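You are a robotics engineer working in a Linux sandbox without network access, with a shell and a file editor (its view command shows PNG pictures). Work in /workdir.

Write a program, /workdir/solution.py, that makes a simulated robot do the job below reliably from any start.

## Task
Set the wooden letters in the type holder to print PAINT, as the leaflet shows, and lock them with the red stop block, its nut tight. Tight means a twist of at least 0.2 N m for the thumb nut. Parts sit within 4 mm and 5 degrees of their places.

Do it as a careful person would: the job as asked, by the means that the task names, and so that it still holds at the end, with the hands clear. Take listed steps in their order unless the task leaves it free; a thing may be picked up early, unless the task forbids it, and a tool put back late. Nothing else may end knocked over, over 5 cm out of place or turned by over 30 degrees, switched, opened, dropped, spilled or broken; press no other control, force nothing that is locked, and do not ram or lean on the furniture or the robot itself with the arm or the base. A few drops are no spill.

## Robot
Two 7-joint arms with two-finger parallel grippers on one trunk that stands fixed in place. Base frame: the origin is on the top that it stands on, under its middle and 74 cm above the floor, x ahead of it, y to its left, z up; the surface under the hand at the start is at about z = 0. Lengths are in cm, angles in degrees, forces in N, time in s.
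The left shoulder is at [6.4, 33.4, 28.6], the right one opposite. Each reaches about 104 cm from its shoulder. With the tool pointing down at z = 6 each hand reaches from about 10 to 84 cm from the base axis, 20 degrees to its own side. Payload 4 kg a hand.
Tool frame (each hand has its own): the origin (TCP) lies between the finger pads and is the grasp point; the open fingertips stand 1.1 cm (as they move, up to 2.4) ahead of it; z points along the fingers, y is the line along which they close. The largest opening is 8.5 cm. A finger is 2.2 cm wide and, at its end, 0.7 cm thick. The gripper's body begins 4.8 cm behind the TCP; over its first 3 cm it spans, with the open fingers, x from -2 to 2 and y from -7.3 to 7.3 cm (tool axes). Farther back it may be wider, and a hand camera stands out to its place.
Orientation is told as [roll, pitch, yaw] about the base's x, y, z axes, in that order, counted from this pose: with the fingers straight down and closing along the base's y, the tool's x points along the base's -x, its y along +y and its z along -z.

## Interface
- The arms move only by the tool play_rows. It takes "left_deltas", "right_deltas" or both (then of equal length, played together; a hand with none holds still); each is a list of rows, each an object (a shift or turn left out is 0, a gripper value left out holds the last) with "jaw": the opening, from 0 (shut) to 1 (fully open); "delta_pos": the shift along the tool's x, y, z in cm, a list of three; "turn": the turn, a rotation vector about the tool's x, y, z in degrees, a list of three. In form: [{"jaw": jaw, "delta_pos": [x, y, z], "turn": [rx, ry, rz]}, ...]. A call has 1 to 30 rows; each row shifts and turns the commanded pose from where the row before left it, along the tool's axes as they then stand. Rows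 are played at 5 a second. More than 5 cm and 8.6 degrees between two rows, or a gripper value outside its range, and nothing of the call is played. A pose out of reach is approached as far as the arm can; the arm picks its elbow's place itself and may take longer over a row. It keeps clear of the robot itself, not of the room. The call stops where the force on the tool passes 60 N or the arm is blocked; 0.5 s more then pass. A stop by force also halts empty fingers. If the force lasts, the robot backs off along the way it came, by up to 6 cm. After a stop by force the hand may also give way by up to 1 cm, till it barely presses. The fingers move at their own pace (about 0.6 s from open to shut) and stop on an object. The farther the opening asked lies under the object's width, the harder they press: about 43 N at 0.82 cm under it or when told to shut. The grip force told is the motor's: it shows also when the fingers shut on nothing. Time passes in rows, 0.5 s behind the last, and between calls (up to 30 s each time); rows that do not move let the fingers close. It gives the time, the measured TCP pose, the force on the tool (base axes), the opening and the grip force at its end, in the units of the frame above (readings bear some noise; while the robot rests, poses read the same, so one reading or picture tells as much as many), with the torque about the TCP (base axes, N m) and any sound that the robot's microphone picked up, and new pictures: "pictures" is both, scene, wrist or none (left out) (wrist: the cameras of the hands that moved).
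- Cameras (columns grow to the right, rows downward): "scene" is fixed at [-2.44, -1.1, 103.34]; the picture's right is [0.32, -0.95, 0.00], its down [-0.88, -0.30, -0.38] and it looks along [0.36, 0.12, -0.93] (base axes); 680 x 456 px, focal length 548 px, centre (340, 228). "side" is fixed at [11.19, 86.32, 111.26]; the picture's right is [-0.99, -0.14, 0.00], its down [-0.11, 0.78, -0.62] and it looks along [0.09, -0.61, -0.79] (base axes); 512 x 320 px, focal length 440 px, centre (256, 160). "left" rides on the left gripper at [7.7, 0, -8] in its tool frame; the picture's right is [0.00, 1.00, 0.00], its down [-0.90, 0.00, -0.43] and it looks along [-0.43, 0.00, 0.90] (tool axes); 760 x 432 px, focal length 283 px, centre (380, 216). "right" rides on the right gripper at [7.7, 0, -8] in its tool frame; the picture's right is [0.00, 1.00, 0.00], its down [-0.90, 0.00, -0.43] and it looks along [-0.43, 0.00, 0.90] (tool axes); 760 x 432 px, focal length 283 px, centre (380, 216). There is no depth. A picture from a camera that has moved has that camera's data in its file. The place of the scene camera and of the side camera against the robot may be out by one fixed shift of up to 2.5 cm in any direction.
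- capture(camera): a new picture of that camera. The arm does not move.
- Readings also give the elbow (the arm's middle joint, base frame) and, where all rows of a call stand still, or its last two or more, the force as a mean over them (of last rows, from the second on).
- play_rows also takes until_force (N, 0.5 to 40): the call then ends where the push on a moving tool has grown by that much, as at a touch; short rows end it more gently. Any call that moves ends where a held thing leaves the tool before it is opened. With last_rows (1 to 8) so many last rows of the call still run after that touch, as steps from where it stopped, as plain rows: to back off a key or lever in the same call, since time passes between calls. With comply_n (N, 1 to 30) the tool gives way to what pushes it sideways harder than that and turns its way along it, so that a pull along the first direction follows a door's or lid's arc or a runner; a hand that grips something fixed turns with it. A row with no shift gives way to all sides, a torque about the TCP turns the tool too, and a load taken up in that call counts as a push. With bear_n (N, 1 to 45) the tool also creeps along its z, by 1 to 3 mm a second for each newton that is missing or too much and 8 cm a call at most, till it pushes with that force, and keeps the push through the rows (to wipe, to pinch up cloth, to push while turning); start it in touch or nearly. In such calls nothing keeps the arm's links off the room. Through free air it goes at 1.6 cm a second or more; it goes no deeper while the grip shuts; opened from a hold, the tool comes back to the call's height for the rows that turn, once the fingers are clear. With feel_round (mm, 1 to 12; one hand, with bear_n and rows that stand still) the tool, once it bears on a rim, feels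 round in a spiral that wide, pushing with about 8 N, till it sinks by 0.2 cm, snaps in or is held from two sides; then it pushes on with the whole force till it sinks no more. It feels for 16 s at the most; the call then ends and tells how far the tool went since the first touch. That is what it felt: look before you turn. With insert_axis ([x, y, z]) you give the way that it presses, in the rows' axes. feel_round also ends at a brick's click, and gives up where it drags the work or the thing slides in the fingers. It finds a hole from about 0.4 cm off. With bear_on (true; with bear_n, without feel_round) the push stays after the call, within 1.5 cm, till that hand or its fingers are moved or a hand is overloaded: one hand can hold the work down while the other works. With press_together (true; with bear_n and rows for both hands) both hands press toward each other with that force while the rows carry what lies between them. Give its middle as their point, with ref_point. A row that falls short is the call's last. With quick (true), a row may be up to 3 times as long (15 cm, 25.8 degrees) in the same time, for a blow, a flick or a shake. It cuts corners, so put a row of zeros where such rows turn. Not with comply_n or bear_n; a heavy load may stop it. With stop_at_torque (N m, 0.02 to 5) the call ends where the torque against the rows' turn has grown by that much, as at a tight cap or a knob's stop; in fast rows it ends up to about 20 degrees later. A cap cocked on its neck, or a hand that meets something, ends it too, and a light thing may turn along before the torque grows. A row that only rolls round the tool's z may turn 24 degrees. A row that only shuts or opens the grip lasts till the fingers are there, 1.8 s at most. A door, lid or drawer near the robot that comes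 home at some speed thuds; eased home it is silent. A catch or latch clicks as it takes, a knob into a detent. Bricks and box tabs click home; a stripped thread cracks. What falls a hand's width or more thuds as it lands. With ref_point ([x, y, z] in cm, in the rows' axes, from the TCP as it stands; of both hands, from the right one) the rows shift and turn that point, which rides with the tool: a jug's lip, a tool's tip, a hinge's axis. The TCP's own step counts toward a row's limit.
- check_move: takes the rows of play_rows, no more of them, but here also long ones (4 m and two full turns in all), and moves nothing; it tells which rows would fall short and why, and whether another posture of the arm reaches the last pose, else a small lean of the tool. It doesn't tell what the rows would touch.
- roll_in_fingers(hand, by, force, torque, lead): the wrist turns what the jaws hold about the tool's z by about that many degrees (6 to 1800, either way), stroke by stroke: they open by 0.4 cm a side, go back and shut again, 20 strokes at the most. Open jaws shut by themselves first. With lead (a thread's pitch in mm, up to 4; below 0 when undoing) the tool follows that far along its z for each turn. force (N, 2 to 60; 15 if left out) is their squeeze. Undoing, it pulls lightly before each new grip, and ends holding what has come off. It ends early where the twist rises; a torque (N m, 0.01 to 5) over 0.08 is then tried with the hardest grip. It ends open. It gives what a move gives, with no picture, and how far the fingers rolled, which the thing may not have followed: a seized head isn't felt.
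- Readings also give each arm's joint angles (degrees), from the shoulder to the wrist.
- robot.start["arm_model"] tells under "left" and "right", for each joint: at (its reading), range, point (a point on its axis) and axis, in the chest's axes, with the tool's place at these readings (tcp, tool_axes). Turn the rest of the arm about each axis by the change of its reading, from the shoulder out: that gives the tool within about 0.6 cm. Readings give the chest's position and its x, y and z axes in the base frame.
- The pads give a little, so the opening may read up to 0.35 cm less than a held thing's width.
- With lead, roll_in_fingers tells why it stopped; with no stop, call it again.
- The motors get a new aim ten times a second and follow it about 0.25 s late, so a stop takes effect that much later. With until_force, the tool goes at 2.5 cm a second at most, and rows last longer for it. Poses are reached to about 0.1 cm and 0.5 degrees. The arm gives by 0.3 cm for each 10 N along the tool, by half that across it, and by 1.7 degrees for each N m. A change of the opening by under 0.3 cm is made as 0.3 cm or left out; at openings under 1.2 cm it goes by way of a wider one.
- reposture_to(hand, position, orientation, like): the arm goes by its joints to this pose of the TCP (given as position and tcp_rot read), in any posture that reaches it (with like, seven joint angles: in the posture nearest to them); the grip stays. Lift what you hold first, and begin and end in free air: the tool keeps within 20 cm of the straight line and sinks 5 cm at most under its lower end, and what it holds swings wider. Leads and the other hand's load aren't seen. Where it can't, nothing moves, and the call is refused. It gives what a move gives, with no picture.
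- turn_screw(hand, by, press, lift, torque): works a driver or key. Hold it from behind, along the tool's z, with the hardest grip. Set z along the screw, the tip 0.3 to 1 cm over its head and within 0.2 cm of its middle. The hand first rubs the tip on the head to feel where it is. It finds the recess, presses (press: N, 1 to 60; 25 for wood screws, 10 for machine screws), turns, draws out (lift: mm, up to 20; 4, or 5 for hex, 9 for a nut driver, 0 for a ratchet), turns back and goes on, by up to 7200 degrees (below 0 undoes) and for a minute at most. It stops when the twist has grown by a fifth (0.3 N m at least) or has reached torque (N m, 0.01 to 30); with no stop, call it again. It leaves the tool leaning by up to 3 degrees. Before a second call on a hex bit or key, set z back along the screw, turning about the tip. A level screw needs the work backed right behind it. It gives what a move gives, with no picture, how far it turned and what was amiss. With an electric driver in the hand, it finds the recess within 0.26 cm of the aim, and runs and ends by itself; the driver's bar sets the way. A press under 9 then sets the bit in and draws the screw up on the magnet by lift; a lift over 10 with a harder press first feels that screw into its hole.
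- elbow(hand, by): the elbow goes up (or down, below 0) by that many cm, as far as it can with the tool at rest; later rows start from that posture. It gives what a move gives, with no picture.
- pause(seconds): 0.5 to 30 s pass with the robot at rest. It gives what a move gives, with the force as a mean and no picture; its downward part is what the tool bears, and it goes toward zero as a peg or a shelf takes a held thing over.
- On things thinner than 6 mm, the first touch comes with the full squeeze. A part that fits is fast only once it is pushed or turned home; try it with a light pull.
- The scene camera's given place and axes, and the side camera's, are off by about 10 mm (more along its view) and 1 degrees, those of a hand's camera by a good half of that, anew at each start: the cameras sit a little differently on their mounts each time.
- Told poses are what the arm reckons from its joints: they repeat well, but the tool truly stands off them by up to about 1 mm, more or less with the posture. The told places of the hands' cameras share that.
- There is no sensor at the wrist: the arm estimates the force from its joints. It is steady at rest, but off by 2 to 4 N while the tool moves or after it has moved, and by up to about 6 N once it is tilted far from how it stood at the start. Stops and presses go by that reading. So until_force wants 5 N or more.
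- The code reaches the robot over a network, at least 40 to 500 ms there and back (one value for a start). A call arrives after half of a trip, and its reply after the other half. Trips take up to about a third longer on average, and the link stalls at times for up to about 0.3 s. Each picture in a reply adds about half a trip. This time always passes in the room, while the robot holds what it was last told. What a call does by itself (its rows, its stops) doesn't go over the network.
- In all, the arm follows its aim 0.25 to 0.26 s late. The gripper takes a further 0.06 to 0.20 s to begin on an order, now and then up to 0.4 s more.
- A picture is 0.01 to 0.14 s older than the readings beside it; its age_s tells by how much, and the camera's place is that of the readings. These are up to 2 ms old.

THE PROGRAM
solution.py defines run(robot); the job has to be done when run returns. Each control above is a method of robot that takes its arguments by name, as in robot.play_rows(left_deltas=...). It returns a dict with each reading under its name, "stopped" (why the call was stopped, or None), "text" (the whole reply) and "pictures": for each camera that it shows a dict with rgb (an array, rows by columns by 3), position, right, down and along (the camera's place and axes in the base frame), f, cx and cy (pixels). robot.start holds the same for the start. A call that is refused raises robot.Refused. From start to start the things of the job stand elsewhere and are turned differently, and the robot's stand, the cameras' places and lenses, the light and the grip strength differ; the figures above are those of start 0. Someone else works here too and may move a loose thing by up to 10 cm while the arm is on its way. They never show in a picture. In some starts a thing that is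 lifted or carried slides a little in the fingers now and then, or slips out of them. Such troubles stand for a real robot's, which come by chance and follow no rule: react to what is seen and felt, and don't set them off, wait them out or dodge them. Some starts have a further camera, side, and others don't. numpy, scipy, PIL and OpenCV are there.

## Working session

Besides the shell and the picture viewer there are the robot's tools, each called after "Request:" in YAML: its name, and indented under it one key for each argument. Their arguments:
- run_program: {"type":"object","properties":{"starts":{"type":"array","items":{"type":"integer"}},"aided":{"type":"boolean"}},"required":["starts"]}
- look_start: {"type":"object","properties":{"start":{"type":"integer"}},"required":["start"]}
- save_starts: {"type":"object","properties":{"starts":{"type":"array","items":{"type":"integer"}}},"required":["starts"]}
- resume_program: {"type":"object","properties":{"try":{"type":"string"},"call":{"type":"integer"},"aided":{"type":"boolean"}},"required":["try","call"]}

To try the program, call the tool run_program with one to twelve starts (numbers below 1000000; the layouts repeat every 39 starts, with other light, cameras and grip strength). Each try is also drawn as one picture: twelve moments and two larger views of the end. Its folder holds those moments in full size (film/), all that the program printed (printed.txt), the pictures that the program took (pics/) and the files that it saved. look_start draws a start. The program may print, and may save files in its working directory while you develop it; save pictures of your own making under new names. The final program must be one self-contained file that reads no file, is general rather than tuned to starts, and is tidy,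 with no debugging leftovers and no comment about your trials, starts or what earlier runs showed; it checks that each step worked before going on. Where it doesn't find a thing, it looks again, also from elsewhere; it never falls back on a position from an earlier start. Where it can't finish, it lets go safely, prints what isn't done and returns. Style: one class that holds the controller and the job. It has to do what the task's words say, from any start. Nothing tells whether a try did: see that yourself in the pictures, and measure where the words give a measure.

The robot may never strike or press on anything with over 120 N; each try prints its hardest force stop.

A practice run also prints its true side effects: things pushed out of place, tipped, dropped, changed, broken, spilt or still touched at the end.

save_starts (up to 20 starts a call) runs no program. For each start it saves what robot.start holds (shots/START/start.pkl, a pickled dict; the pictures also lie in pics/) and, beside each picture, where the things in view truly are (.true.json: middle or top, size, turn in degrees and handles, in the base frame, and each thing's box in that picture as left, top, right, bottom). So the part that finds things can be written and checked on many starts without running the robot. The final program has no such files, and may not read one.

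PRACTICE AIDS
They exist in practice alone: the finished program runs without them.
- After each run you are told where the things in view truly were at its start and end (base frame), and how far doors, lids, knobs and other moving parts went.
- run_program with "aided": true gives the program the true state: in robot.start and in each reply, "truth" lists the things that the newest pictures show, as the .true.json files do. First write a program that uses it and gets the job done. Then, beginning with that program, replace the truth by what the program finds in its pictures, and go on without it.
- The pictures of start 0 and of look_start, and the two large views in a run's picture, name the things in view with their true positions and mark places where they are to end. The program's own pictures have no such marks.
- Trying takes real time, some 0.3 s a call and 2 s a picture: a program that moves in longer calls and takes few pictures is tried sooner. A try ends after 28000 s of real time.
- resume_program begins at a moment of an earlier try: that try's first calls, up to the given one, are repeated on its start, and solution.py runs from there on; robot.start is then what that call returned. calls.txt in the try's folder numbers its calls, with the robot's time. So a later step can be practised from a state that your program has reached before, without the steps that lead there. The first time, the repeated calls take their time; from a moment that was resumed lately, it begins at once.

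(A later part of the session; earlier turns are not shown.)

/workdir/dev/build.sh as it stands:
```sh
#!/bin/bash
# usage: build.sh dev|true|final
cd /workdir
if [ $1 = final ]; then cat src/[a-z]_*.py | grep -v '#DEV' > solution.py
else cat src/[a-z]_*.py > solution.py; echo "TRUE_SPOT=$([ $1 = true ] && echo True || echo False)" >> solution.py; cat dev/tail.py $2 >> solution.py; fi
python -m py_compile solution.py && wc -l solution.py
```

```bash
cd /workdir && cat src/e_arm.py src/f_plan.py
```

```text
    # ---------------------------------------------------------------- the robot's body

    @staticmethod
    def arm_from(model, chest):
        axes = unit(np.array(model["axis"]) @ chest[:3, :3].T)
        limits = np.array(model["range"], float).T
        limits[0, 3] = max(limits[0, 3], 20)        # an arm stretched out is hard to steer
        return Record(at=np.array(model["at"]), limits=limits,
                      axes=axes, cross=np.cross(np.eye(3), axes[:, None]),
                      points=apply(chest, [*model["point"], model["tcp"]]),
                      tool_axes=chest[:3, :3] @ np.array(model["tool_axes"]).T)

    def chain(self, hand, joints):
        """Tool poses, joint points and joint axes for a batch of joint angles."""
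        arm = self.arms[hand]
        turns = np.radians(np.atleast_2d(joints) - arm.at)[..., None, None]
        turns = np.eye(3) + np.sin(turns) * arm.cross + (1 - np.cos(turns)) * arm.cross @ arm.cross
        rotation, point = np.tile(np.eye(3), (len(turns), 1, 1)), arm.points[0]
        points, axes = np.empty((2, len(turns), 7, 3))
        for i in range(7):
            points[:, i], axes[:, i] = point, rotation @ arm.axes[i]
            rotation = rotation @ turns[:, i]
            point = point + rotation @ (arm.points[i + 1] - arm.points[i])
        tools = np.tile(np.eye(4), (len(turns), 1, 1))
        tools[:, :3, :3], tools[:, :3, 3] = rotation @ arm.tool_axes, point
        return tools, points, axes

    def solve(self, hand, poses, joints):
        """Joint angles near the given ones that reach the poses, and which of them do."""
        for _ in range(25):
            tools, points, axes = self.chain(hand, joints)
            miss = np.c_[poses[:, :3, 3] - tools[:, :3, 3],
                         30 * np.radians(turn_of(poses @ inv(tools)))]
            jacobian = np.dstack([np.cross(axes, tools[:, None, :3, 3] - points), 30 * axes])
            pull = np.linalg.solve(jacobian.swapaxes(1, 2) @ jacobian + 2 * np.eye(6),
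                                   miss[..., None])
            step = np.degrees(jacobian @ pull)[..., 0]
            joints = joints + step / np.maximum(1, np.abs(step).max(axis=1, keepdims=True) / 15)
        joints = (joints + 180) % 360 - 180
        return joints, (norm(miss, axis=1) < 0.05) & (self.spare(hand, joints).min(axis=1) > 3)

    def spare(self, hand, joints):
        """How far the joints are from their limits."""
        low, high = self.arms[hand].limits
        return np.minimum(joints - low, high - joints)

    def postures(self, hand, poses, swivel):
        """Rough elbow-up postures for the poses, with the elbow swung aside by swivel."""
        arm = self.arms[hand]
        wrist = poses[:, :3, 3] - 31 * poses[:, :3, 2] - arm.points[0]
        joints = np.tile([0.0, 30, 0, 100, 0, 50, 0], (len(poses), 1))
        joints[:, 0] = np.degrees(np.arctan2(wrist[:, 1], wrist[:, 0])) * arm.axes[0, 2]
        joints[:, 2] = swivel
        tools, _, axes = self.chain(hand, joints)
        rest = inv(tools) @ poses
        twist = np.arctan2(rest[:, 1, 0] - rest[:, 0, 1], rest[:, 0, 0] + rest[:, 1, 1])
        joints[:, 6] = np.degrees(twist) * (axes[:, 6] * tools[:, :3, 2]).sum(axis=1)
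        return joints

    @staticmethod
    def tip(opening):
        """How far the fingertips stand ahead of the TCP at this opening."""
        return np.interp(opening, (0, 2.5, 4.8, 6.4, 8.5), (2.4, 2.36, 2.11, 1.8, 1.1))

    @classmethod
    def hand_balls(cls, opening):
        """The hand with its cameras as balls (x, y, z, radius) in the tool frame."""
        tip, pad = cls.tip(opening), opening / 2
        balls = [(0, 0, -7.2, 2.5), (0, 0, -10.5, 4.2), (0, 0, -14, 4.5), (4.5, 0, -11, 2.2),
                 (8.3, 0, -9.6, 2.6), (4.5, 0, -17, 3.8)]
        for side in (-1, 1):
            half = [(x, pad + 0.35, tip - z, 0.37)
                    for x in (-0.78, -0.26, 0.26, 0.78) for z in np.arange(0.35, 3.8, 0.55)]
            half += [(x, pad + 0.75, tip - z, 0.5) for x in (-0.4, 0.4) for z in (1.3, 2, 2.7, 3.4)]
            for x in (-1, 0, 1):
                half += [(x, pad + 0.9, tip - 4.9, 1.15), (x, pad / 2 + 1, tip - 6.6, 1.3),
                         (0.6 * x, pad + 2.3, tip - 5.3, 1.0),
                         (0.6 * x, 0.7 * pad + 3.5, tip - 6.6, 1.1),
                         (0.6 * x, 0.4 * pad + 4.7, tip - 8, 1.2)]
            half += [(0, 3.5, -8, 2.3), (0, 5.8, -8.3, 1.6), (4.5, 3, -17, 3.2)]
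            balls += [(x, side * y, z, radius) for x, y, z, radius in half]
        return np.array(balls)

    def arm_balls(self, hand, joints):
        """The arm from its foot to the flange as balls, for a batch of joint angles."""
        points = self.chain(hand, joints)[1]
        knots = np.stack([points[:, 0] * (1, 1, 0), *points.swapaxes(0, 1)[[1, 3, 5, 6]]], axis=1)
        balls = []
        for i, (count, joint, link) in enumerate(((7, 5.2, 5), (9, 7, 5), (7, 7, 4.6),
                                                  (4, 6, 4.5))):
            for k in range(count):
                centre = knots[:, i] + (knots[:, i + 1] - knots[:, i]) * k / count
                balls.append(np.c_[centre, np.full(len(centre), link if k else joint)])
        return np.stack(balls, axis=1)

    @staticmethod
    def carried(tools, balls):
        """Balls of the tool frame at each of a batch of tool poses."""
        tools = tools.reshape(-1, 4, 4)
        centres = balls[:, :3] @ tools[:, :3, :3].swapaxes(1, 2) + tools[:, None, :3, 3]
        return np.dstack([centres, np.broadcast_to(balls[:, 3], centres.shape[:2])])

    def body_balls(self, hand, joints, opening):
        return np.vstack([self.arm_balls(hand, joints)[0],
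                          self.carried(self.chain(hand, joints)[0], self.hand_balls(opening))[0]])

    @staticmethod
    def shaded(eye, rays, balls):
        """Which of a grid of rays from the eye meet one of the balls."""
        to = balls[:, :3] - eye
        tangent = (to ** 2).sum(axis=1) - balls[:, 3] ** 2
        to, tangent = to[tangent > 0], np.sqrt(tangent[tangent > 0])
        return np.array([(row @ to.T > tangent).any(axis=1) for row in unit(rays)])

    # ---------------------------------------------------------------- planning

    def room(self, hand, joints, opening, margin=0.0):
        """For a batch of postures, the gap to each obstacle as a share of the gap wanted."""
        if len(joints) > 50:
            return np.vstack([self.room(hand, half, opening, margin)
                              for half in np.array_split(joints, 2)])
        balls = [self.hand_balls(opening)]
        for name, pose in self.held.items() if margin else ():
            grid = list(itertools.product(*np.linspace(*self.shapes[name].boxes[0], 3).T))
            balls.append(np.c_[apply(pose, grid), np.zeros(len(grid))])
        arm = self.arm_balls(hand, joints)
        balls = np.hstack([arm[:, 12:], self.carried(self.chain(hand, joints)[0],
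                                                     np.vstack(balls))]).astype(np.float32)
        centres, radii = balls[..., :3], balls[..., 3]

        distances = [centres[..., 2] - 0.1]
        for name, pose in self.things.items():
            local = apply(inv(pose), centres)
            distances += [outside(box, local) for box in self.shapes[name].boxes]
        if "leaflet" in self.things:
            local = apply(inv(levelled(self.things["leaflet"])), centres)
            distances += [outside(box, local) for box in FURNITURE]
        other = HANDS[hand == HANDS[0]]
        for fixed in (arm[0, :8], POST, self.body_balls(other, self.rest[other], OPEN)):
            apart = cdist(centres.reshape(-1, 3), fixed[:, :3]) - fixed[:, 3]
            distances.append(apart.min(axis=1).reshape(radii.shape))
        return ((np.array(distances) - radii) / (0.1 + margin + 0.3 * radii)).min(axis=2).T

    def rate(self, hand, poses, opening, approaches=None, approach_opening=None):
        """The cost of bringing the hand to each pose, straight from its approach pose.

        Also gives the postures at the approach poses. What can't be done costs infinity.
        """
        poses = np.array(poses)
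        approaches = poses if approaches is None else np.array(approaches)
        costs, postures = np.full(len(poses), np.inf), np.zeros((len(poses), 7))
        for swivel in (0, -40, 40):
            ends, reached = self.solve(hand, poses, self.postures(hand, poses, swivel))
            starts, approached = self.solve(hand, approaches, ends)
            good = np.flatnonzero(reached & approached & (np.abs(ends - starts).max(axis=1) < 45))
            if not len(good):
                continue
            ends, starts = ends[good], starts[good]
            room = np.min([self.room(hand, ends, opening),
                           self.room(hand, 0.7 * ends + 0.3 * starts, opening),
                           self.room(hand, starts, approach_opening or opening)], axis=0)
            spare = np.minimum(self.spare(hand, ends), self.spare(hand, starts))
            cost = (np.abs(starts - self.joints[hand]).max(axis=1) + 0.5 * abs(swivel)
                    + (200 / spare).sum(axis=1) + (60 / np.maximum(room, 0.1)).sum(axis=1)
                    + 3 * np.maximum(0, 60 - ends[:, 3]))
            better = (room.min(axis=1) > 0.25) & (cost < costs[good])
            costs[good[better]], postures[good[better]] = cost[better], starts[better]
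        failures = sum(alike(poses, pose) for pose in self.tried[hand])
        costs += np.where(failures < 3, 150 * failures, np.inf) + 80 * (hand != self.hand)
        return costs + 100 * ~alike(approaches, self.tool[hand]), postures

    def roomy(self, hand, way):
        """Which postures of a series have the room wanted, or nearly that of its ends."""
        room = self.room(hand, way, self.opening[hand], margin=1.0)
        tightest_end = np.minimum(room[0], room[-1])
        return (room >= np.minimum(1, tightest_end - 0.2 * np.abs(tightest_end))).all(axis=1)

    def passable(self, hand, start, end):
        """Whether the arm can turn its joints evenly from one posture to the other."""
        way = np.linspace(start, end, int(np.abs(end - start).max() / 2) + 3)
        return (all(np.abs(way - bump)[:, :4].max(axis=1).min() > 8 for bump in self.bumps[hand])
                and self.roomy(hand, way).all())

    def route(self, hand, goal):
        """The shortest series of postures that takes the arm safely to the goal, if any."""
        ends = np.array([self.joints[hand], goal])
        shifts = (0, 0, 6), (0, 0, 15), (0, 0, 28), (-18, 0, 0)
        shifted = [nudged(tool, shift) for tool in self.chain(hand, ends)[0] for shift in shifts]
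        nearby, reached = self.solve(hand, np.array(shifted), ends.repeat(len(shifts), axis=0))
        drawn_in = [(end[0], 0, 0, 105, 0, 75, end[6]) for end in ends]
        stops = np.array([ends[0], *drawn_in, *nearby[reached], goal])
        stops = stops[self.roomy(hand, stops)]
        routes = [[0, *via, -1] for count in range(5)
                  for via in itertools.permutations(range(1, len(stops) - 1), count)]
        routes.sort(key=lambda way: (np.abs(np.diff(stops[way], axis=0)).max(axis=1) + 20).sum())
        passable = functools.cache(lambda a, b: self.passable(hand, stops[a], stops[b]))
        return next((list(stops[way]) for way in routes if all(map(passable, way, way[1:]))), None)

    def cheapest(self, plans):
        """The cheapest of the plans to whose posture the arm has a free way, if any."""
        plans = sorted((plan for plan in plans if plan.cost < np.inf), key=lambda plan: plan.cost)
        first = {(plan.hand, *np.round(plan.posture / 10)): plan for plan in reversed(plans)}
        plans = sorted(first.values(), key=lambda plan: plan.cost)
        return next((plan for plan in plans[:12] if self.route(plan.hand, plan.posture)), None)

    # ---------------------------------------------------------------- moving

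    def read(self, reply):
        for hand in HANDS:
            tool = frame(reply[f"{hand}_position"])
            angles = Rotation.from_euler("xyz", reply[f"{hand}_tcp_rot"], degrees=True)
            tool[:3, :3] = angles.as_matrix() * (-1, 1, -1)
            self.tool[hand] = tool
            self.joints[hand] = np.array(reply[f"{hand}_joint angles"], float)
            self.opening[hand] = reply[f"{hand}_gripper_width"]
        return reply

    def play(self, rows, **options):
        return self.read(self.robot.play_rows(**{f"{self.hand}_deltas": rows}, **options))

    def set_jaws(self, opening):
        self.play([{"jaw": float(np.clip(opening / OPEN, 0, 1))}])

    def glide(self, *poses, step=1.5, **options):
        """Move the tool straight through the poses, step cm a row; tells if nothing stopped it."""
        rows = []
        for start, goal in zip((self.tool[self.hand], *poses), poses):
            shift, turn = goal[:3, 3] - start[:3, 3], turn_of(inv(start) @ goal)
            count = int(max(norm(shift) / step, norm(turn) / 5)) + 1
            for share in np.arange(count) / count:
                axes = (start @ frame(turn=share * turn))[:3, :3]
                rows.append({"delta_pos": (shift @ axes / count).tolist(),
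                             "turn": (turn / count).tolist()})
        return not any(self.play(rows[first:first + 30], **options)["stopped"]
                       for first in range(0, len(rows), 30))

    def rise(self, height):
        return self.glide(nudged(self.tool[self.hand], (0, 0, height)))

    def travel(self, hand, goal):
        """Make the hand the working one and bring its arm to the posture."""
        if hand != self.hand:
            self.travel(self.hand, self.rest[self.hand])
            self.hand = hand
        if norm(self.chain(hand, goal)[0][0] - self.tool[hand]) < 0.2:
            return
        stops = self.route(hand, goal)
        if not stops:
            raise RuntimeError(f"there is no free way for the {hand} arm")
        for start, end in zip(stops, stops[1:]):
            self.swing(start, end, int(np.abs(end - start)[:6].max() / 60) + 1)

    def reposture(self, joints):
        """Send the arm to a posture; gives the reason if it was stopped."""
        tool = self.chain(self.hand, joints)[0][0]
        angles = Rotation.from_matrix(tool[:3, :3] * (-1, 1, -1)).as_euler("xyz", degrees=True)
        reply = self.robot.reposture_to(hand=self.hand, position=tool[:3, 3].tolist(),
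                                        orientation=angles.tolist(), like=joints.tolist())
        return self.read(reply)["stopped"]

    def swing(self, start, end, steps):
        """Turn the joints evenly to the end posture, in shorter steps if a step is refused."""
        way = np.linspace(start, end, steps + 1)
        for before, joints in zip(way, way[1:]):
            try:
                stopped = self.reposture(joints)
            except self.robot.Refused:
                if np.abs(joints - before).max() < 20:
                    raise
                self.swing(before, joints, 3)
                continue
            if stopped and "blocked" in stopped:
                ahead = (end - start) / max(1, np.abs(end - start)[:4].max())
                self.bumps[self.hand].append(self.joints[self.hand] + 9 * ahead)
                self.reposture(before)
            if stopped:
                raise RuntimeError(stopped)

    def choose_rest(self, hand):
        """Give a hand that is near the holder a place to wait, high up and off to its side."""
        holder, shoulder = self.things["holder"][:2, 3], self.arms[hand].points[0]
        if norm(self.tool[hand][:2, 3] - holder) > 50:
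            return
        bearings = np.arange(-30, 91, 15)
        poses = [frame((*shoulder[:2], WAITING), (0, 0, np.sign(shoulder[1]) * bearing))
                 @ frame((36, 0, 0), (180, 0, 0)) for bearing in bearings]
        costs, postures = self.rate(hand, poses, OPEN)
        plan = self.cheapest(Record(cost=cost, hand=hand, posture=posture)
                             for cost, posture in zip(costs + 3 * np.abs(bearings - 30), postures))
        if plan:
            self.travel(hand, plan.posture)
            self.rest[hand] = plan.posture
```

```bash
cd /workdir && cat src/g_see.py
```

```text
    # ---------------------------------------------------------------- seeing

    def picture(self, camera):
        return self.view_of(camera, self.robot.capture(camera=camera)["pictures"][camera])

    def view_of(self, camera, picture):
        """The picture with its geometry, and a mask of where the robot doesn't cover it."""
        told = frame(picture["position"])
        told[:3, :3] = Rotation.from_matrix(
            np.c_[picture["right"], picture["down"], picture["along"]]).as_matrix()
        if camera not in self.told_mount:
            self.told_mount[camera] = inv(self.tool[camera]) @ told
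        self.mount.setdefault(camera, self.told_mount[camera])
        view = Record(camera=camera, rgb=np.asarray(picture["rgb"], np.float32), f=picture["f"],
                      centre=np.array([picture["cx"], picture["cy"]]) - 0.5,
                      carrier=told @ inv(self.told_mount[camera]))
        if camera in HANDS:
            self.tool[camera] = view.carrier
            if self.opening[camera] > OPEN - 0.05 and len(self.finger_views[camera]) < 5:
                self.calibrate(view)

        height, width = view.rgb.shape[:2]
        grid = np.dstack(np.meshgrid(np.arange(1.5, width, 4), np.arange(1.5, height, 4)))
        eye = self.eye(view)
        rays = np.insert(grid - view.centre, 2, view.f, axis=2) @ eye[:3, :3].T
        body = [self.body_balls(hand, self.joints[hand], self.opening[hand]) for hand in HANDS]
        covered = self.shaded(eye[:3, 3], rays, np.vstack([POST, *body]))
        clear = cv2.resize((~covered).astype(np.float32), (width, height))
        view.clear = cv2.erode(clear, np.ones((3, 3)))
        return view

    @staticmethod
    def tones(rgb):
        red, green, blue = np.moveaxis(np.log(rgb + 8, dtype=np.float32), -1, 0)
        return red, red - green, green - blue

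    def table_colour(self, view):
        """How the camera sees the table top: the commonest yellowish tone in its wide views."""
        samples = self.table_samples.setdefault(view.camera, [])
        if not samples or (len(samples) < 6 and view.carrier[2, 3] > 25):
            samples.append(cv2.blur(view.rgb, (5, 5))[::6, ::6].reshape(-1, 3))
        rgb = np.vstack(samples)
        red, warm, yellow = self.tones(rgb)
        likely = (red > 4.5) & (yellow > 0.2) & (warm > 0) & (warm < 0.82 * yellow)
        counts = np.histogram2d(warm[likely], yellow[likely], 70, [(0, 0.7)] * 2)[0]
        peak = np.unravel_index(ndimage.gaussian_filter(counts, 1.5).argmax(), counts.shape)
        off = np.hypot(warm - (peak[0] + 0.5) / 100, yellow - (peak[1] + 0.5) / 100)
        return np.percentile(rgb[off < off.min() + 0.04], 60, axis=0)

    def classify(self, view):
        """For each surface colour, how likely it is that each pixel shows it."""
        balance = (TABLE_RGB / self.table_colour(view)).astype(np.float32)
        tones = self.tones(cv2.GaussianBlur(view.rgb, (0, 0), 0.7) * balance)
        odds = {colour: sum(float(weight / np.prod(spread)) * np.exp(
                    -sum(((tone - m) / s) ** 2 for tone, m, s in zip(tones, mean, spread)) / 2)
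                    for weight, mean, spread in mixture)
                for colour, mixture in COLOURS.items()}
        total = sum(odds.values()) + 5
        shows = {colour: odds[colour] / total for colour in odds}
        shows["print"] = shows["dark"] + shows["grey"] + shows["block"]
        shows["wood"] = shows["block"] + 0.55 * shows["table"] + 0.35 * shows["board"]
        shows["brass"][view.rgb[..., 1] > 242] = 1      # glare
        shows["hole"] = np.clip(2 * (ndimage.grey_closing(tones[0], 25) - tones[0]), 0, 1)
        return shows

    def draw(self, name, pose, eye, to_pixels, size):
        """The thing as the eye sees it: each pixel's place in PALETTE, and if it is well lit."""
        labels = np.zeros((*size, 2), np.uint8)
        shape, local = self.shapes[name], (eye - pose[:3, 3]) @ pose[:3, :3]
        corners = np.int32(np.clip(to_pixels(apply(pose, shape.corners)), -4e3, 4e3) * 8)
        facing = ((local - shape.corners[shape.first[:-1]]) * shape.normals).sum(axis=1) > 0
        for i in np.flatnonzero(facing)[::1 if local[2] > shape.middle[2] * 2 else -1]:
            _, normal, colour = shape.faces[i]
            lit = pose[2, :3] @ normal > 0.45 or colour == "white"
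            cv2.fillPoly(labels, [corners[shape.first[i]:shape.first[i + 1]]],
                         (PALETTE.index(colour), int(lit)), cv2.LINE_8, 3)
        return labels

    def draw_in(self, view, name, pose):
        eye = self.eye(view)
        return self.draw(name, pose, eye[:3, 3], lambda at: self.pixels(view, apply(inv(eye), at)),
                         view.clear.shape)

    def lies(self, name, turns):
        """The ways in which a thing can lie, each with a point of it that catches the eye."""
        if name == "leaflet":
            return [(frame((0, 0, 0.55), (60, 0, 0)), (*np.mean(outline, axis=0), 0))
                    for colour, outline in PRINTS[:4] if colour == "red"]
        poses = [frame(turn=turn) for turn in turns]
        for pose in poses:
            pose[2, 3] = 0.3 * (name != "holder") - self.lowest(name, pose)
        return [(pose, self.shapes[name].middle) for pose in poses]

    def ground(self, view, colour, height, spacing):
        """Points of a level grid, and how far the picture shows this colour there."""
        eye = self.eye(view)
        points = np.dstack(np.meshgrid(np.arange(-10, 105, spacing), np.arange(-80, 95, spacing),
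                                       height))
        at = self.pixels(view, apply(inv(eye), points))
        shows = self.sample(view.shows[colour] * view.unexplained, at)
        return points, shows * (norm(points[..., :2] - eye[:2, 3], axis=2) < 1.6 * eye[2, 3])

    def seeds(self, view, search):
        """Points over the table where the colour of the search gathers, the strongest first."""
        points, shows = self.ground(view, search.colour, 1.5, 0.25)
        pooled = cv2.GaussianBlur(shows, (0, 0), 4 * search.pool)
        peaks = (pooled > 0.2) & (pooled == ndimage.maximum_filter(pooled, int(14 * search.pool)))
        return points[peaks][np.argsort(-pooled[peaks])][:4 + 2 * len(search.names)]

    def guesses(self, view, search, seed, lies):
        """Match the things, lying in these ways and turned every way, to the colours at a seed."""
        eye, scale = self.eye(view), search.scale
        reach = int(search.reach * scale)
        half = int(scale * (0.6 * self.shapes[search.names[0]].size.max() + 2))
        size = (fft.next_fast_len(2 * (half + reach) + 1, True),) * 2

        def to_pixels(points):
            rays = points - eye[:3, 3]
            level = eye[:2, 3] + rays[:, :2] * (seed[2] - eye[2, 3]) / np.minimum(rays[:, 2:], -1)
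            return (level - seed[:2]) * scale + half

        steps = (np.arange(size[0]) - half - reach) / scale
        at = self.pixels(view, apply(inv(eye), seed + np.dstack(np.meshgrid(steps, steps, 0))))
        known = self.sample(view.unexplained, at)
        evidence = fft.rfft2([(2 * self.sample(view.shows[c], at) - 1) * known for c in PALETTE])
        for name, (lie, mark) in lies:
            height = apply(lie, mark)[2]
            foot = eye[:3, 3] + (seed - eye[:3, 3]) * (eye[2, 3] - height) / (eye[2, 3] - seed[2])
            period = SYMMETRY.get(name, 360) if abs(lie[2, 2]) > 0.99 else 360
            poses = [frame(foot, (0, 0, yaw)) @ nudged(lie, -apply(lie, mark))
                     for yaw in range(0, period, 6 if name in LARGE else 10)]
            labels = np.array([self.draw(name, pose, eye[:3, 3], to_pixels, (2 * half + 1,) * 2)
                               for pose in poses])[..., 0]
            spectra = sum(evidence[i] * fft.rfft2(np.float32(labels == i), size).conj()
                          for i in range(1, len(PALETTE)) if (labels == i).any())
            scores = fft.irfft2(spectra, size)[:, :2 * reach + 1, :2 * reach + 1] / scale ** 2
            tops = scores.max(axis=(1, 2))
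            peaks = np.flatnonzero(tops == ndimage.maximum_filter1d(tops, 5, mode="wrap"))
            for best in peaks[np.argsort(-tops[peaks])][:1 if name in LETTERS else 3]:
                row, column = np.unravel_index(scores[best].argmax(), scores[best].shape)
                shift = np.array([column - reach, row - reach, 0]) / scale
                yield Record(name=name, pose=nudged(poses[best], shift), score=tops[best])

    def judge(self, name, guess, view):
        """Refine a guess, and tell how well the edges, the colours and the pattern bear it out."""
        eye = self.eye(view)
        sight = eye[:3, 3] - guess[:3, 3]
        resolution = view.f / norm(sight)
        lean = 6 if abs(guess[2, 2]) > 0.99 else 12
        slack = (2, 2, 0.1, 0.3, 0.3, 4) if name in LARGE else (1, 1, 0.5, lean, lean, 6)
        if view.camera not in HANDS:
            slack = np.maximum(slack, (0, 0, 2, 1, 1, 0))
        reach = np.clip(resolution * self.shapes[name].size.max() / 14, 3, 12)
        others = {other: self.things[other] for other in self.things.keys() & LARGE}
        lifts = [0]
        if name not in LARGE and self.hidden(guess[None, :3, 3] * (1, 1, 0), eye[:3, 3], others)[0]:
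            lifts = [0, 0.7, 1.5, 2.7]      # it may lie on the holder or on what is in it
        pose, edges = max((self.fit(name, nudged(guess, sight * lift / sight[2]), [view], slack,
                                    reach, others) for lift in lifts), key=lambda fit: fit[1])
        if name not in LARGE:
            pose = nudged(pose, sight * max(0, -self.lowest(name, pose)) / sight[2])
        if name == "nut" and abs(pose[2, 2]) > 0.95:
            pose = spun(pose, view.carrier)

        drawing = self.draw_in(view, name, pose)
        inside = (cv2.erode(drawing[..., 0], np.ones((3, 3))) > 0) & (view.clear > 0.5)
        labels, bright = drawing[inside].T
        colours = pattern = 0.0
        if bright.sum() > 20:
            colours = np.choose(labels, [view.shows[colour][inside] for colour in PALETTE]).mean()
            light = labels[bright > 0] < PALETTE.index("dark")
            shade = np.log(view.rgb[inside, 0] + 8)[bright > 0]
            pattern = unit(light - light.mean()) @ unit(shade - shade.mean())
        outline = self.pixels(view, apply(inv(eye) @ pose, self.shapes[name].edges[:, :3]))
        return Record(name=name, pose=pose, inside=inside, resolution=resolution,
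                      seen=self.sample(view.clear, outline).mean(), edges=edges, colours=colours,
                      pattern=pattern, score=(edges + colours + pattern - 1.1) * len(labels) ** 0.5)

    def sightings(self, view, search, names):
        """What the picture bears out, where things last were or at seeds; the surest first."""
        lies = [(name, lie) for name in names for lie in self.lies(name, search.turns)]
        results = [self.judge(thing, pose, view)
                   for thing, pose in {**self.hints, **self.things}.items()
                   if any(name == thing and abs(tilt_of(lie) - tilt_of(pose)) < 15
                          for name, (lie, _) in lies)]
        for seed in self.seeds(view, search):
            guesses = sorted(self.guesses(view, search, seed, lies), key=lambda g: -g.score)
            results += [self.judge(guess.name, guess.pose, view)
                        for guess in guesses[:3 + len(search.turns)]
                        if guess.score > max(0.5, 0.6 * guesses[0].score)]
        for r in results: r.toppled = search.turns != UPRIGHT; r.taken = False; view.log.append(r)  #DEV
        return [result for result in sorted(results, key=lambda result: -result.score)
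                if min(result.edges, result.colours) > 0.55 and result.pattern > search.pattern
                and result.seen > (0.3 if result.name == "leaflet" else 0.7)]

    def claim(self, view, name, pose):
        """How strongly the thing accounts for each pixel; only the holder may have things on it."""
        labels = self.draw_in(view, name, pose)[..., 0]
        if name == "holder":
            return np.choose(labels, [0, *(view.shows[colour] for colour in PALETTE[1:])])
        return 2.5 * (labels > 0)

    def note(self, sighting, firm):
        """Keep a firm sighting unless a sharper one is at hand, and any other as a hint."""
        name = sighting.name
        if firm and (name not in self.things or sighting.resolution > min(8, self.sharpness[name])):
            self.things[name], self.sharpness[name] = sighting.pose, sighting.resolution
        self.hints[name] = sighting.pose

    def spot(self, view, wanted=None):
        """Note the things and the free spots in the picture; the wanted one may have toppled."""
        view.shows = self.classify(view)
        claims = {name: self.claim(view, name, self.tool[self.hand] @ pose)
                  for name, pose in self.held.items()}
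        scores = {}
        view.log = []  #DEV
        for search in SEARCHES:
            upright = search.turns == UPRIGHT
            names = [name for name in search.names
                     if name not in [*self.seated, *self.held] and (upright or name == wanted)]
            if not names:
                continue
            claimed = sum(claims[name] for name in claims if name not in names)
            view.unexplained = np.float32(view.clear * np.maximum(0, 1 - claimed))
            for sighting in self.sightings(view, search, names):
                name, score = sighting.name, search.likely * sighting.score
                rivalry = sum(claims[rival][sighting.inside].mean()
                              for rival in claims.keys() - {name})
                if score > scores.get(name, 0) and sighting.colours > rivalry + 0.15:
                    scores[name], claims[name] = score, self.claim(view, name, sighting.pose)
                    for r in view.log: r.taken = r is sighting if r.name == name else r.taken  #DEV
                    self.note(sighting, name == "leaflet" or (
                        view.camera in HANDS and (upright or sighting.resolution > 8)))
            for name in LARGE.intersection(names, self.things) - claims.keys():
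                claims[name] = self.claim(view, name, self.things[name])
        if view.camera in HANDS:
            points, table = self.ground(view, "table", 0, 1)
            free = cv2.erode(cv2.blur(table, (3, 3)), np.ones((7, 7))) > 0.6
            self.bare.update(map(tuple, points[::2, ::2][free[::2, ::2]]))

    def measure_held(self, name, view):
        """Find how the part sits in the fingers, in which it may have slid."""
        view, fits = self.from_tool(view), []
        for x, z, pitch in itertools.product((0, -0.4, 0.4), (0, 0.35, 0.7), (0, -9, 9)):
            guess = nudged(self.held[name], (x, 0, z), (0, pitch, 0))
            pose, quality = self.fit(name, guess, [view], (0.2, 0.03, 0.2, 0.3, 3, 0.5), 3)
            fits.append((quality - 0.3 * norm(pose - self.held[name]), quality, pose))
        _, quality, pose = max(fits, key=lambda fit: fit[0])
        print("  held", name, round(quality, 2), (pose - self.held[name])[:3, 3].round(2), turn_of(pose @ inv(self.held[name])).round(1))  #DEV
        if quality < 0.35:
            raise RuntimeError(f"the {name} has shifted in the fingers")
        self.held[name] = pose

    def track_holder(self, view):
        """Measure the holder afresh; tells whether it still is about where it was."""
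        others = {**self.things, **{name: view.carrier @ pose for name, pose in self.held.items()}}
        guess = levelled(self.things["holder"])
        guess[2, 3] = 0
        fits = [self.fit("holder", guess @ frame((0, aside, 0)), [view],
                         (0.3, 0.3, 0.1, 0.3, 0.3, 2), reach, others, prior=guess)
                for aside in (0, -0.25, 0.25, -1, 1) for reach in (4, 8)]
        pose, quality = max(fits, key=lambda fit: fit[1] - 0.25 * np.tanh(3 * norm(fit[0] - guess)))
        print("  holder", round(quality, 2), (inv(self.things["holder"]) @ pose)[:3, 3].round(2), turn_of(pose @ inv(self.things["holder"])).round(1))  #DEV
        if quality > 0.4:
            self.things["holder"] = pose
        else:
            self.lose("holder")
        return quality > 0.4

    def inspect(self, name, height=0.0, slack=(0.3, 0.3, 0.02)):
        """Look how far the part is off its place, expecting it about that height above it."""
        view = self.picture(self.hand)
        if not self.track_holder(view):
            raise RuntimeError("the holder has moved")
        place = self.things["holder"] @ self.places[name]
        fits = [self.fit(name, nudged(place, (0, 0, height)), [view], (*slack, 0.5, 0.5, 2), reach,
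                         self.things) for reach in (2, 4, 7)]
        pose, quality = max(fits, key=lambda fit: fit[1])
        miss = inv(place) @ pose
        print("  sits", name, round(quality, 2), miss[:3, 3].round(2), turn_of(miss).round(1))  #DEV
        if quality < 0.5 or tilt_of(miss) > 3:
            raise RuntimeError(f"the {name} isn't seen at its place")
        if name not in self.held:
            self.things[name] = pose
        return miss[:3, 3]
```

```bash
cd /workdir && cat src/h_job.py
```

```text
    # ---------------------------------------------------------------- looking for things

    def lose(self, name):
        if name in self.things:
            self.hints[name] = self.things.pop(name)

    def look_at(self, point, distance, wanted=None):
        """Look down on the point with a hand's camera; tells whether that could be done."""
        eyes = np.array([frame((*point[:2], 0), (0, 0, yaw)) @ frame(turn=(180 + lean, 0, 0))
                         @ frame((0, 0, -distance))
                         for lean in (0, -25, 25) for yaw in range(0, 360, 45)])
        plans = []
        for hand in [self.hand] if self.held else HANDS:
            costs, postures = self.rate(hand, eyes @ inv(self.mount[hand]), OPEN)
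            costs[8:] += 60
            plans += [Record(cost=cost, hand=hand, posture=posture)
                      for cost, posture in zip(costs, postures)]
        plan = self.cheapest(plans)
        if plan:
            self.travel(plan.hand, plan.posture)
            self.spot(self.picture(plan.hand), wanted)
        return bool(plan)

    def find(self, name):
        """See to it that the thing's pose is known.

        Follow hints; without any, look in widening circles, from high up and then from closer.
        """
        def hinted():
            return name in self.hints and all(norm(self.hints[name][:3, 3] - point) > 5
                                              for point in followed)

        near = self.hints.get(name, self.things.get("holder", self.tool[self.hand]))[:2, 3]
        looks, followed = [], []
        for distance, spacing in ((40, 21), (26, 9)):
            points = sorted(itertools.product(range(12, 90, spacing), range(-63, 90, spacing)),
                            key=lambda point: norm(point - near))
            looks += [(point, distance) for point in points
                      if "leaflet" in self.things or norm(point) < 45][:18]
        while name not in self.things:
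            if hinted():
                followed.append(self.hints[name][:3, 3])
                moved = self.look_at(followed[-1], 30, name)
            elif looks:
                moved = self.look_at(*looks.pop(0), name)
            else:
                raise LookupError(f"the {name} is nowhere to be seen")
            if moved and name not in self.things and not hinted():
                self.spot(self.picture("scene"))

    # ---------------------------------------------------------------- choosing a grip

    def grip(self, name, facing, pitch, height, shift):
        """The tool's pose in a part's frame, and the part's width between the jaws.

        facing turns the part's axes so that z is up and the jaws close along y. The hand leans
        about y by pitch, is off the middle by shift, and its fingertips are height above the foot.
        """
        shape = self.shapes[name]
        _, width, tall = np.abs(shape.size @ facing[:3, :3])
        width = min(width, shape.size.max())
        lean = np.radians(pitch)
        pivot = height - tall / 2 + HALF_FINGER * (abs(np.sin(lean)) + np.cos(lean))
        return (frame(shape.middle) @ facing @ frame((shift, 0, pivot), (180, 0, 0))
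                @ frame(turn=(0, pitch, 0)) @ frame((0, 0, HALF_FINGER - self.tip(width)))), width

    def setting_grips(self, name):
        """The grips with which the part goes into the holder, their width and their drawbacks."""
        yaws, pitches = (range(0, 360, 30), (0,)) if name == "nut" else ((0, 180), (0, -12, 12))
        aside = frame((max(0, HALF_FINGER + 0.2 - self.shapes[name].size[0] / 2), 0, 0))
        grips, drawbacks = [], []
        for yaw, pitch, higher in itertools.product(yaws, pitches, (0, 0.25)):
            grip, width = self.grip(name, frame(turn=(0, 0, yaw)), pitch,
                                    higher + (0.55 if name == "nut" else 1.08), 0)
            grips.append(aside @ grip)
            drawbacks.append(20 * abs(pitch) + 1200 * higher)
        return np.array(grips), width, np.array(drawbacks, float)

    def rate_picking(self, hand, tools, width):
        return self.rate(hand, tools, width + JAW_PLAY, tools @ frame((0, 0, -STANDOFF)), OPEN)

    def rate_placing(self, hand, tools, width):
        return self.rate(hand, tools, width + JAW_PLAY, frame((0, 0, CARRY)) @ tools)

    def direct_plans(self, name):
        """Ways to pick the part up where it lies and set it in the holder with the same grip."""
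        if tilt_of(self.things[name]) > (20 if name == "nut" else 50):
            return
        grips, width, drawbacks = self.setting_grips(name)
        for hand in HANDS:
            placing = self.rate_placing(hand, self.entry(name) @ grips, width)[0]
            for yaw in range(0, 360, SYMMETRY.get(name, 360)):
                pose = self.things[name] @ frame(turn=(0, 0, yaw))
                picking, postures = self.rate_picking(hand, pose @ grips, width)
                for cost, posture, grip in zip(picking + placing / 2 + drawbacks, postures, grips):
                    yield Record(cost=cost, hand=hand, posture=posture, pose=pose, grip=grip,
                                 width=width, stage=None)

    def free_spots(self, pose):
        """Bare spots of the table top, clear of things and near both the pose and the holder."""
        spots = np.array([*self.bare] or [pose[:3, 3] * (1, 1, 0)], float)
        gaps = [norm(spots - self.arms[hand].points[0] * (1, 1, 0), axis=1) - 21 for hand in HANDS]
        gaps.append(norm(spots, axis=1) - 10)
        gaps += [outside(self.shapes[name].boxes[0], apply(inv(other), spots))
                 for name, other in self.things.items() if other is not pose]
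        drawback = (norm(spots - self.things.get("holder", pose)[:3, 3], axis=1)
                    + 0.5 * norm(spots - pose[:3, 3], axis=1)
                    + 15 * np.maximum(0, 8 - np.min(gaps, axis=0)))
        return spots[np.argsort(drawback)[:25:6]]

    def staging_plans(self, name, spot, righting):
        """Ways to move an awkward part to the spot, and if asked to roll it nearer to upright."""
        pose = self.things[name]
        facings = [frame(turn=turn) for turn in Rotation.create_group("O").as_rotvec(degrees=True)]
        facings.sort(key=lambda facing: tilt_of(pose @ facing))
        allowed = tilt_of(facings[0]) + 1 - 45 * righting
        tall = abs(self.shapes[name].size @ facings[0][:3, 2])
        heights = min(tall, 2.6) * np.array([0.14, 0.3, 0.5])
        manners = list(itertools.product((0, -22, 22, 40, 55), heights, (0, -0.7, 0.7)))
        for hand, facing in itertools.product(HANDS, facings[:4]):
            stages = [frame(spot, (0, 0, yaw)) @ frame(turn=(0, roll, 0)) @ inv(facing)
                      for roll in (0, -77, 77) for yaw in range(0, 360, 45)]
            stages = [nudged(stage, (0, 0, -self.lowest(name, stage)))
                      for stage in stages if tilt_of(stage) < allowed]
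            if not stages:
                continue
            grips, (width, *_) = zip(*(self.grip(name, facing, *manner) for manner in manners))
            picking, postures = self.rate_picking(hand, pose @ np.array(grips), width)
            picking += np.abs(manners) @ ((2, 800, 300) if name == "nut" else (2, 150, 50))
            moves = list(itertools.product(np.flatnonzero(np.isfinite(picking)), stages))
            if moves:
                tools = np.array([stage @ grips[i] for i, stage in moves])
                for (i, stage), placing in zip(moves, self.rate_placing(hand, tools, width)[0]):
                    yield Record(cost=picking[i] + placing / 2, hand=hand, posture=postures[i],
                                 pose=pose, grip=grips[i], width=width, stage=stage)

    def choose_plan(self, name):
        """The best way to handle the part: straight to the holder, or else via a free spot."""
        options = [self.direct_plans(name)]
        options += [self.staging_plans(name, spot, righting) for righting in (True, False)
                    for spot in self.free_spots(self.things[name])]
        return next(filter(None, map(self.cheapest, options)), None)

    # ---------------------------------------------------------------- handling the parts

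    def approach(self, name):
        """Plan a grip and look closely from there, till plan and picture agree; gives the view."""
        view = None
        for _ in range(5):
            self.find("holder")
            self.find(name)
            plan = self.choose_plan(name)
            if not plan:
                self.lose(name)
                raise RuntimeError(f"there is no way to grip the {name}")
            self.plan = plan
            if (view and view.camera == plan.hand
                    and alike(plan.pose @ plan.grip @ frame((0, 0, -STANDOFF)), view.carrier, 35)
                    and abs(plan.posture[6] - self.joints[plan.hand][6]) < 120):
                return view
            self.travel(plan.hand, plan.posture)
            if self.opening[self.hand] < OPEN - 0.2:
                self.set_jaws(OPEN)
            self.lose(name)
            view = self.picture(self.hand)
            self.spot(view, name)
            view = view if name in self.things else None
        raise RuntimeError(f"the {name} could not be approached")

    def straddle(self, name, view):
        """Bring the open fingers down around the part, after a last look from just above it."""
        plan = self.plan
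        self.set_jaws(plan.width + JAW_PLAY)
        self.glide(plan.pose @ plan.grip @ frame((0, 0, -3.2)))
        views = [view, self.picture(self.hand)]
        slack = np.array([1.0, 1, 1, 5, 5, 5])
        pose = self.fit(name, plan.pose, views, slack, others=self.things)[0]
        if tilt_of(pose) < 3.5:
            pose, slack[3:5] = levelled(pose), 0
        prior, height = pose, self.lowest(name, pose)
        if height < 0.2:        # it stands on the table top
            prior, slack[2] = nudged(pose, (0, 0, -height)), 0.01
        pose = self.fit(name, pose, views, slack, 3, self.things, prior)[0]
        if name == "nut":
            pose = spun(pose, plan.pose)
        quality = self.fit(name, pose, views[1:], (0.1, 0.1, 0.1, 1, 1, 1), 2, self.things)[1]
        print("  close", name, round(quality, 2), pose[:3, 3].round(2), round(tilt_of(pose), 1), (inv(plan.pose) @ pose)[:3, 3].round(2), turn_of(inv(plan.pose) @ pose).round(1))  #DEV
        if quality < 0.4:
            raise RuntimeError(f"the {name} is no longer where it was")
        self.things[name] = pose
        self.glide(pose @ plan.grip @ frame((0, 0, -2.2)))
        self.glide(pose @ plan.grip, step=0.25, until_force=8)
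        if norm((inv(self.tool[self.hand]) @ pose @ plan.grip)[:3, 3]) > 0.45:
            raise RuntimeError(f"the fingers met something above the {name}")

    def take(self, name):
        """Shut the fingers, which centres and squares the part between them, and lift it."""
        self.set_jaws(self.plan.width - 0.8)
        miss = inv(self.tool[self.hand]) @ self.things[name] @ self.plan.grip
        self.held[name] = (frame(miss[:3, 3] * (1, 0, 1), turn_of(miss) * (0, 1, 0))
                           @ inv(self.plan.grip))
        self.lose(name)
        self.check_hold(name)
        self.rise(CARRY + 1)
        self.check_hold(name)
        if self.plan.stage is None and self.opening[self.hand] > self.plan.width + 0.08:
            raise RuntimeError(f"the {name} sits askew in the fingers")

    def holding(self):
        return -0.4 < self.opening[self.hand] - self.plan.width < 0.25

    def check_hold(self, name):
        if not self.holding():
            raise RuntimeError(f"the {name} isn't properly in the fingers")

    def carry(self, name, *goals):
        """Bring the held part to just above the handiest of the goals."""
        tools = np.array([nudged(goal, (0, 0, lift)) for goal in goals for lift in (0, 1)])
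        costs, postures = self.rate_placing(self.hand, tools @ inv(self.held[name]),
                                            self.plan.width)
        costs[1::2] += 300
        plan = self.cheapest(Record(cost=cost, hand=self.hand, posture=posture)
                             for cost, posture in zip(costs, postures))
        if not plan:
            raise RuntimeError(f"the {name} can't be put in place as it is held")
        self.travel(self.hand, plan.posture)
        self.check_hold(name)

    def release(self, name):
        """Open the fingers a little and draw them back."""
        width = self.plan.width
        if name in self.held:
            self.things[name] = self.tool[self.hand] @ self.held.pop(name)
            width = max(width, self.opening[self.hand])
        if self.opening[self.hand] < width + JAW_PLAY / 2:
            self.set_jaws(width + JAW_PLAY)
        self.glide(self.tool[self.hand] @ frame((0, 0, -7)))

    def put_down(self, name):
        """Lower the held part until it stands, and let go."""
        tool = self.tool[self.hand]
        height = self.lowest(name, tool @ self.held[name])
        self.glide(nudged(tool, (0, 0, -height - 0.1)), step=0.25, until_force=8)
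        self.release(name)

    def entry(self, name):
        """The pose in which the part goes into the holder, a little off its place."""
        return self.things["holder"] @ self.places[name] @ frame(ENTRY.get(name, ENTRY["letter"]))

    def aim(self, name):
        """Measure the held part and the holder in one picture; tells if the holder was there."""
        self.check_hold(name)
        view = self.picture(self.hand)
        self.measure_held(name, view)
        return self.track_holder(view)

    def lower(self, name):
        """Take the held part to the holder and down to its rim; gives the tool's pose for entry."""
        hover = (0, 0, {"stop": 3.1, "nut": 1.0}.get(name, 1.6))
        for _ in range(4):
            self.find("holder")
            self.carry(name, self.entry(name))
            if self.aim(name):
                self.glide(nudged(self.entry(name), hover) @ inv(self.held[name]), step=0.7)
                if self.aim(name):
                    return self.entry(name) @ inv(self.held[name])
            self.rise(CARRY)
        raise RuntimeError("the holder could not be measured")

    def insert(self, name):
        """Set the held block in the channel, feeling round if it catches, and slide it home."""
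        goal = self.lower(name)
        self.glide(nudged(goal, (0, 0, (self.tool[self.hand] - goal)[2, 3] - 0.3)), step=0.2)
        self.glide(nudged(goal, (0, 0, -0.05)), step=0.15, until_force=8)
        for width in (3, 5, None):
            self.check_hold(name)
            if (self.tool[self.hand] - goal)[2, 3] < 0.35:
                break
            if not width:
                raise RuntimeError(f"the {name} doesn't go into the channel")
            self.play([{}] * 4, bear_n=10, feel_round=width)

        along = self.things["holder"][:3, 0]
        home = nudged(goal, -ENTRY.get(name, ENTRY["letter"])[0] * along)
        for push in range(3):
            gap = (self.tool[self.hand] - home)[:3, 3] @ along
            if push and gap < 0.12:
                break
            self.glide(nudged(self.tool[self.hand], (0, 0, 0.05) - (gap + 0.25) * along),
                       step=0.08, until_force=8)
        self.release(name)

    def on_stud(self):
        miss = inv(self.entry("nut")) @ self.things["nut"]
        return norm(miss[:2, 3]) < 0.35 and tilt_of(miss) < 12

    def start_nut(self):
        """Set the held nut down on the stud, and anew until it is seen to be centred on it."""
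        goal = self.lower("nut")
        for _ in range(4):
            self.glide(nudged(goal, (0, 0, 0.4)), step=0.2)
            self.glide(nudged(goal, (0, 0, -0.6)), step=0.1, until_force=6)
            self.check_hold("nut")
            miss = self.inspect("nut", ENTRY["nut"][2]) * (1, 1, 0)
            if norm(miss) < 0.16:
                self.things["nut"] = self.tool[self.hand] @ self.held.pop("nut")
                return
            goal = nudged(self.tool[self.hand], -self.things["holder"][:3, :3] @ miss)
            self.rise(0.4)
        raise RuntimeError("the nut doesn't go on the stud")

    def tighten(self):
        """Roll the nut down its thread until it takes the twist, following it by eye.

        The twist has a margin, which is cut while the fingers slip on a nut that is already down.
        """
        margin = 0.5
        for _ in range(6):
            reply = self.read(self.robot.roll_in_fingers(hand=self.hand, by=1800, force=15,
                                                         torque=(1 + margin) * TIGHT, lead=1.0))
            if reply["stopped"]:
                break
            if self.inspect("nut", 0.3, (0.04, 0.04, 0.6))[2] < 0.03:
                margin /= 2
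            centred = levelled(self.things["nut"]) @ self.setting_grips("nut")[0][0]
            self.glide(spun(centred, self.tool[self.hand]), step=0.2)
        if "torque asked" not in (reply["stopped"] or ""):
            raise RuntimeError("the nut didn't come tight")
        self.release("nut")

    def recover(self, name):
        """After a setback, put down what is still in the hand and get clear."""
        if self.plan:
            self.tried[self.plan.hand].append(self.plan.pose @ self.plan.grip)
        if self.held and self.holding():
            self.rise(max(0, 9 - self.tool[self.hand][2, 3]))
            pose = self.tool[self.hand] @ self.held[name]
            foot = *pose[:2, 3], self.lowest(name, pose)
            with contextlib.suppress(RuntimeError, self.robot.Refused):
                self.carry(name, *(nudged(pose, spot - foot) for spot in self.free_spots(pose)))
            self.put_down(name)
        elif self.held:
            self.release(name)
            self.lose(name)
        elif self.plan and self.tool[self.hand][2, 3] < 9:
            self.release(name)

    # ---------------------------------------------------------------- the job

    def survey(self):
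        """Raise the hands, find the leaflet and the holder, and clear the space over them."""
        pictures = self.robot.start["pictures"]
        for camera in pictures:
            self.spot(self.view_of(camera, pictures[camera]))
        for self.hand in HANDS:
            self.rise(max(0, WAITING - self.tool[self.hand][2, 3]))
            self.spot(self.picture(self.hand))
        self.rest = dict(self.joints)
        self.find("leaflet")
        self.find("holder")
        for hand in reversed(HANDS):
            self.choose_rest(hand)
        self.spot(self.picture("scene"))
        self.look_at(self.things["holder"][:3, 3], 40)

    def set_part(self, name):
        """Take the part to its place, or to a spot where it can be gripped better."""
        self.plan = None
        self.straddle(name, self.approach(name))
        if name == "nut" and self.on_stud():
            self.tighten()
        else:
            self.take(name)
            if self.plan.stage is not None:
                self.carry(name, self.plan.stage)
                self.put_down(name)
                return
            if name == "nut":
                self.start_nut()
                self.tighten()
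            else:
                self.insert(name)
        if norm(self.inspect(name)) > 0.22:
            raise RuntimeError(f"the {name} doesn't sit in its place")
        self.seat(name)

    def work(self):
        troubles = RuntimeError, self.robot.Refused
        try:
            self.survey()
            for name in ORDER:
                for _ in range(ATTEMPTS):
                    try:
                        self.set_part(name)
                    except troubles as trouble:
                        print(f"Setback: {trouble}")
                        self.recover(name)
                    if name in self.seated:
                        break
                else:
                    break
        except (LookupError, *troubles) as trouble:
            print(f"Giving up: {trouble}")
        with contextlib.suppress(*troubles):
            for name in list(self.held):
                self.put_down(name)
            self.travel(self.hand, self.rest[self.hand])
        left = ORDER[len(self.seated):]
        print(f"Not done: {', '.join(left)} not in place, the type isn't locked." if left
              else "PAINT is set and locked.")


def run(robot):
    Typesetter(robot).work()
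```

```bash
cd /workdir && dev/build.sh dev
```

```text
1519 solution.py
```

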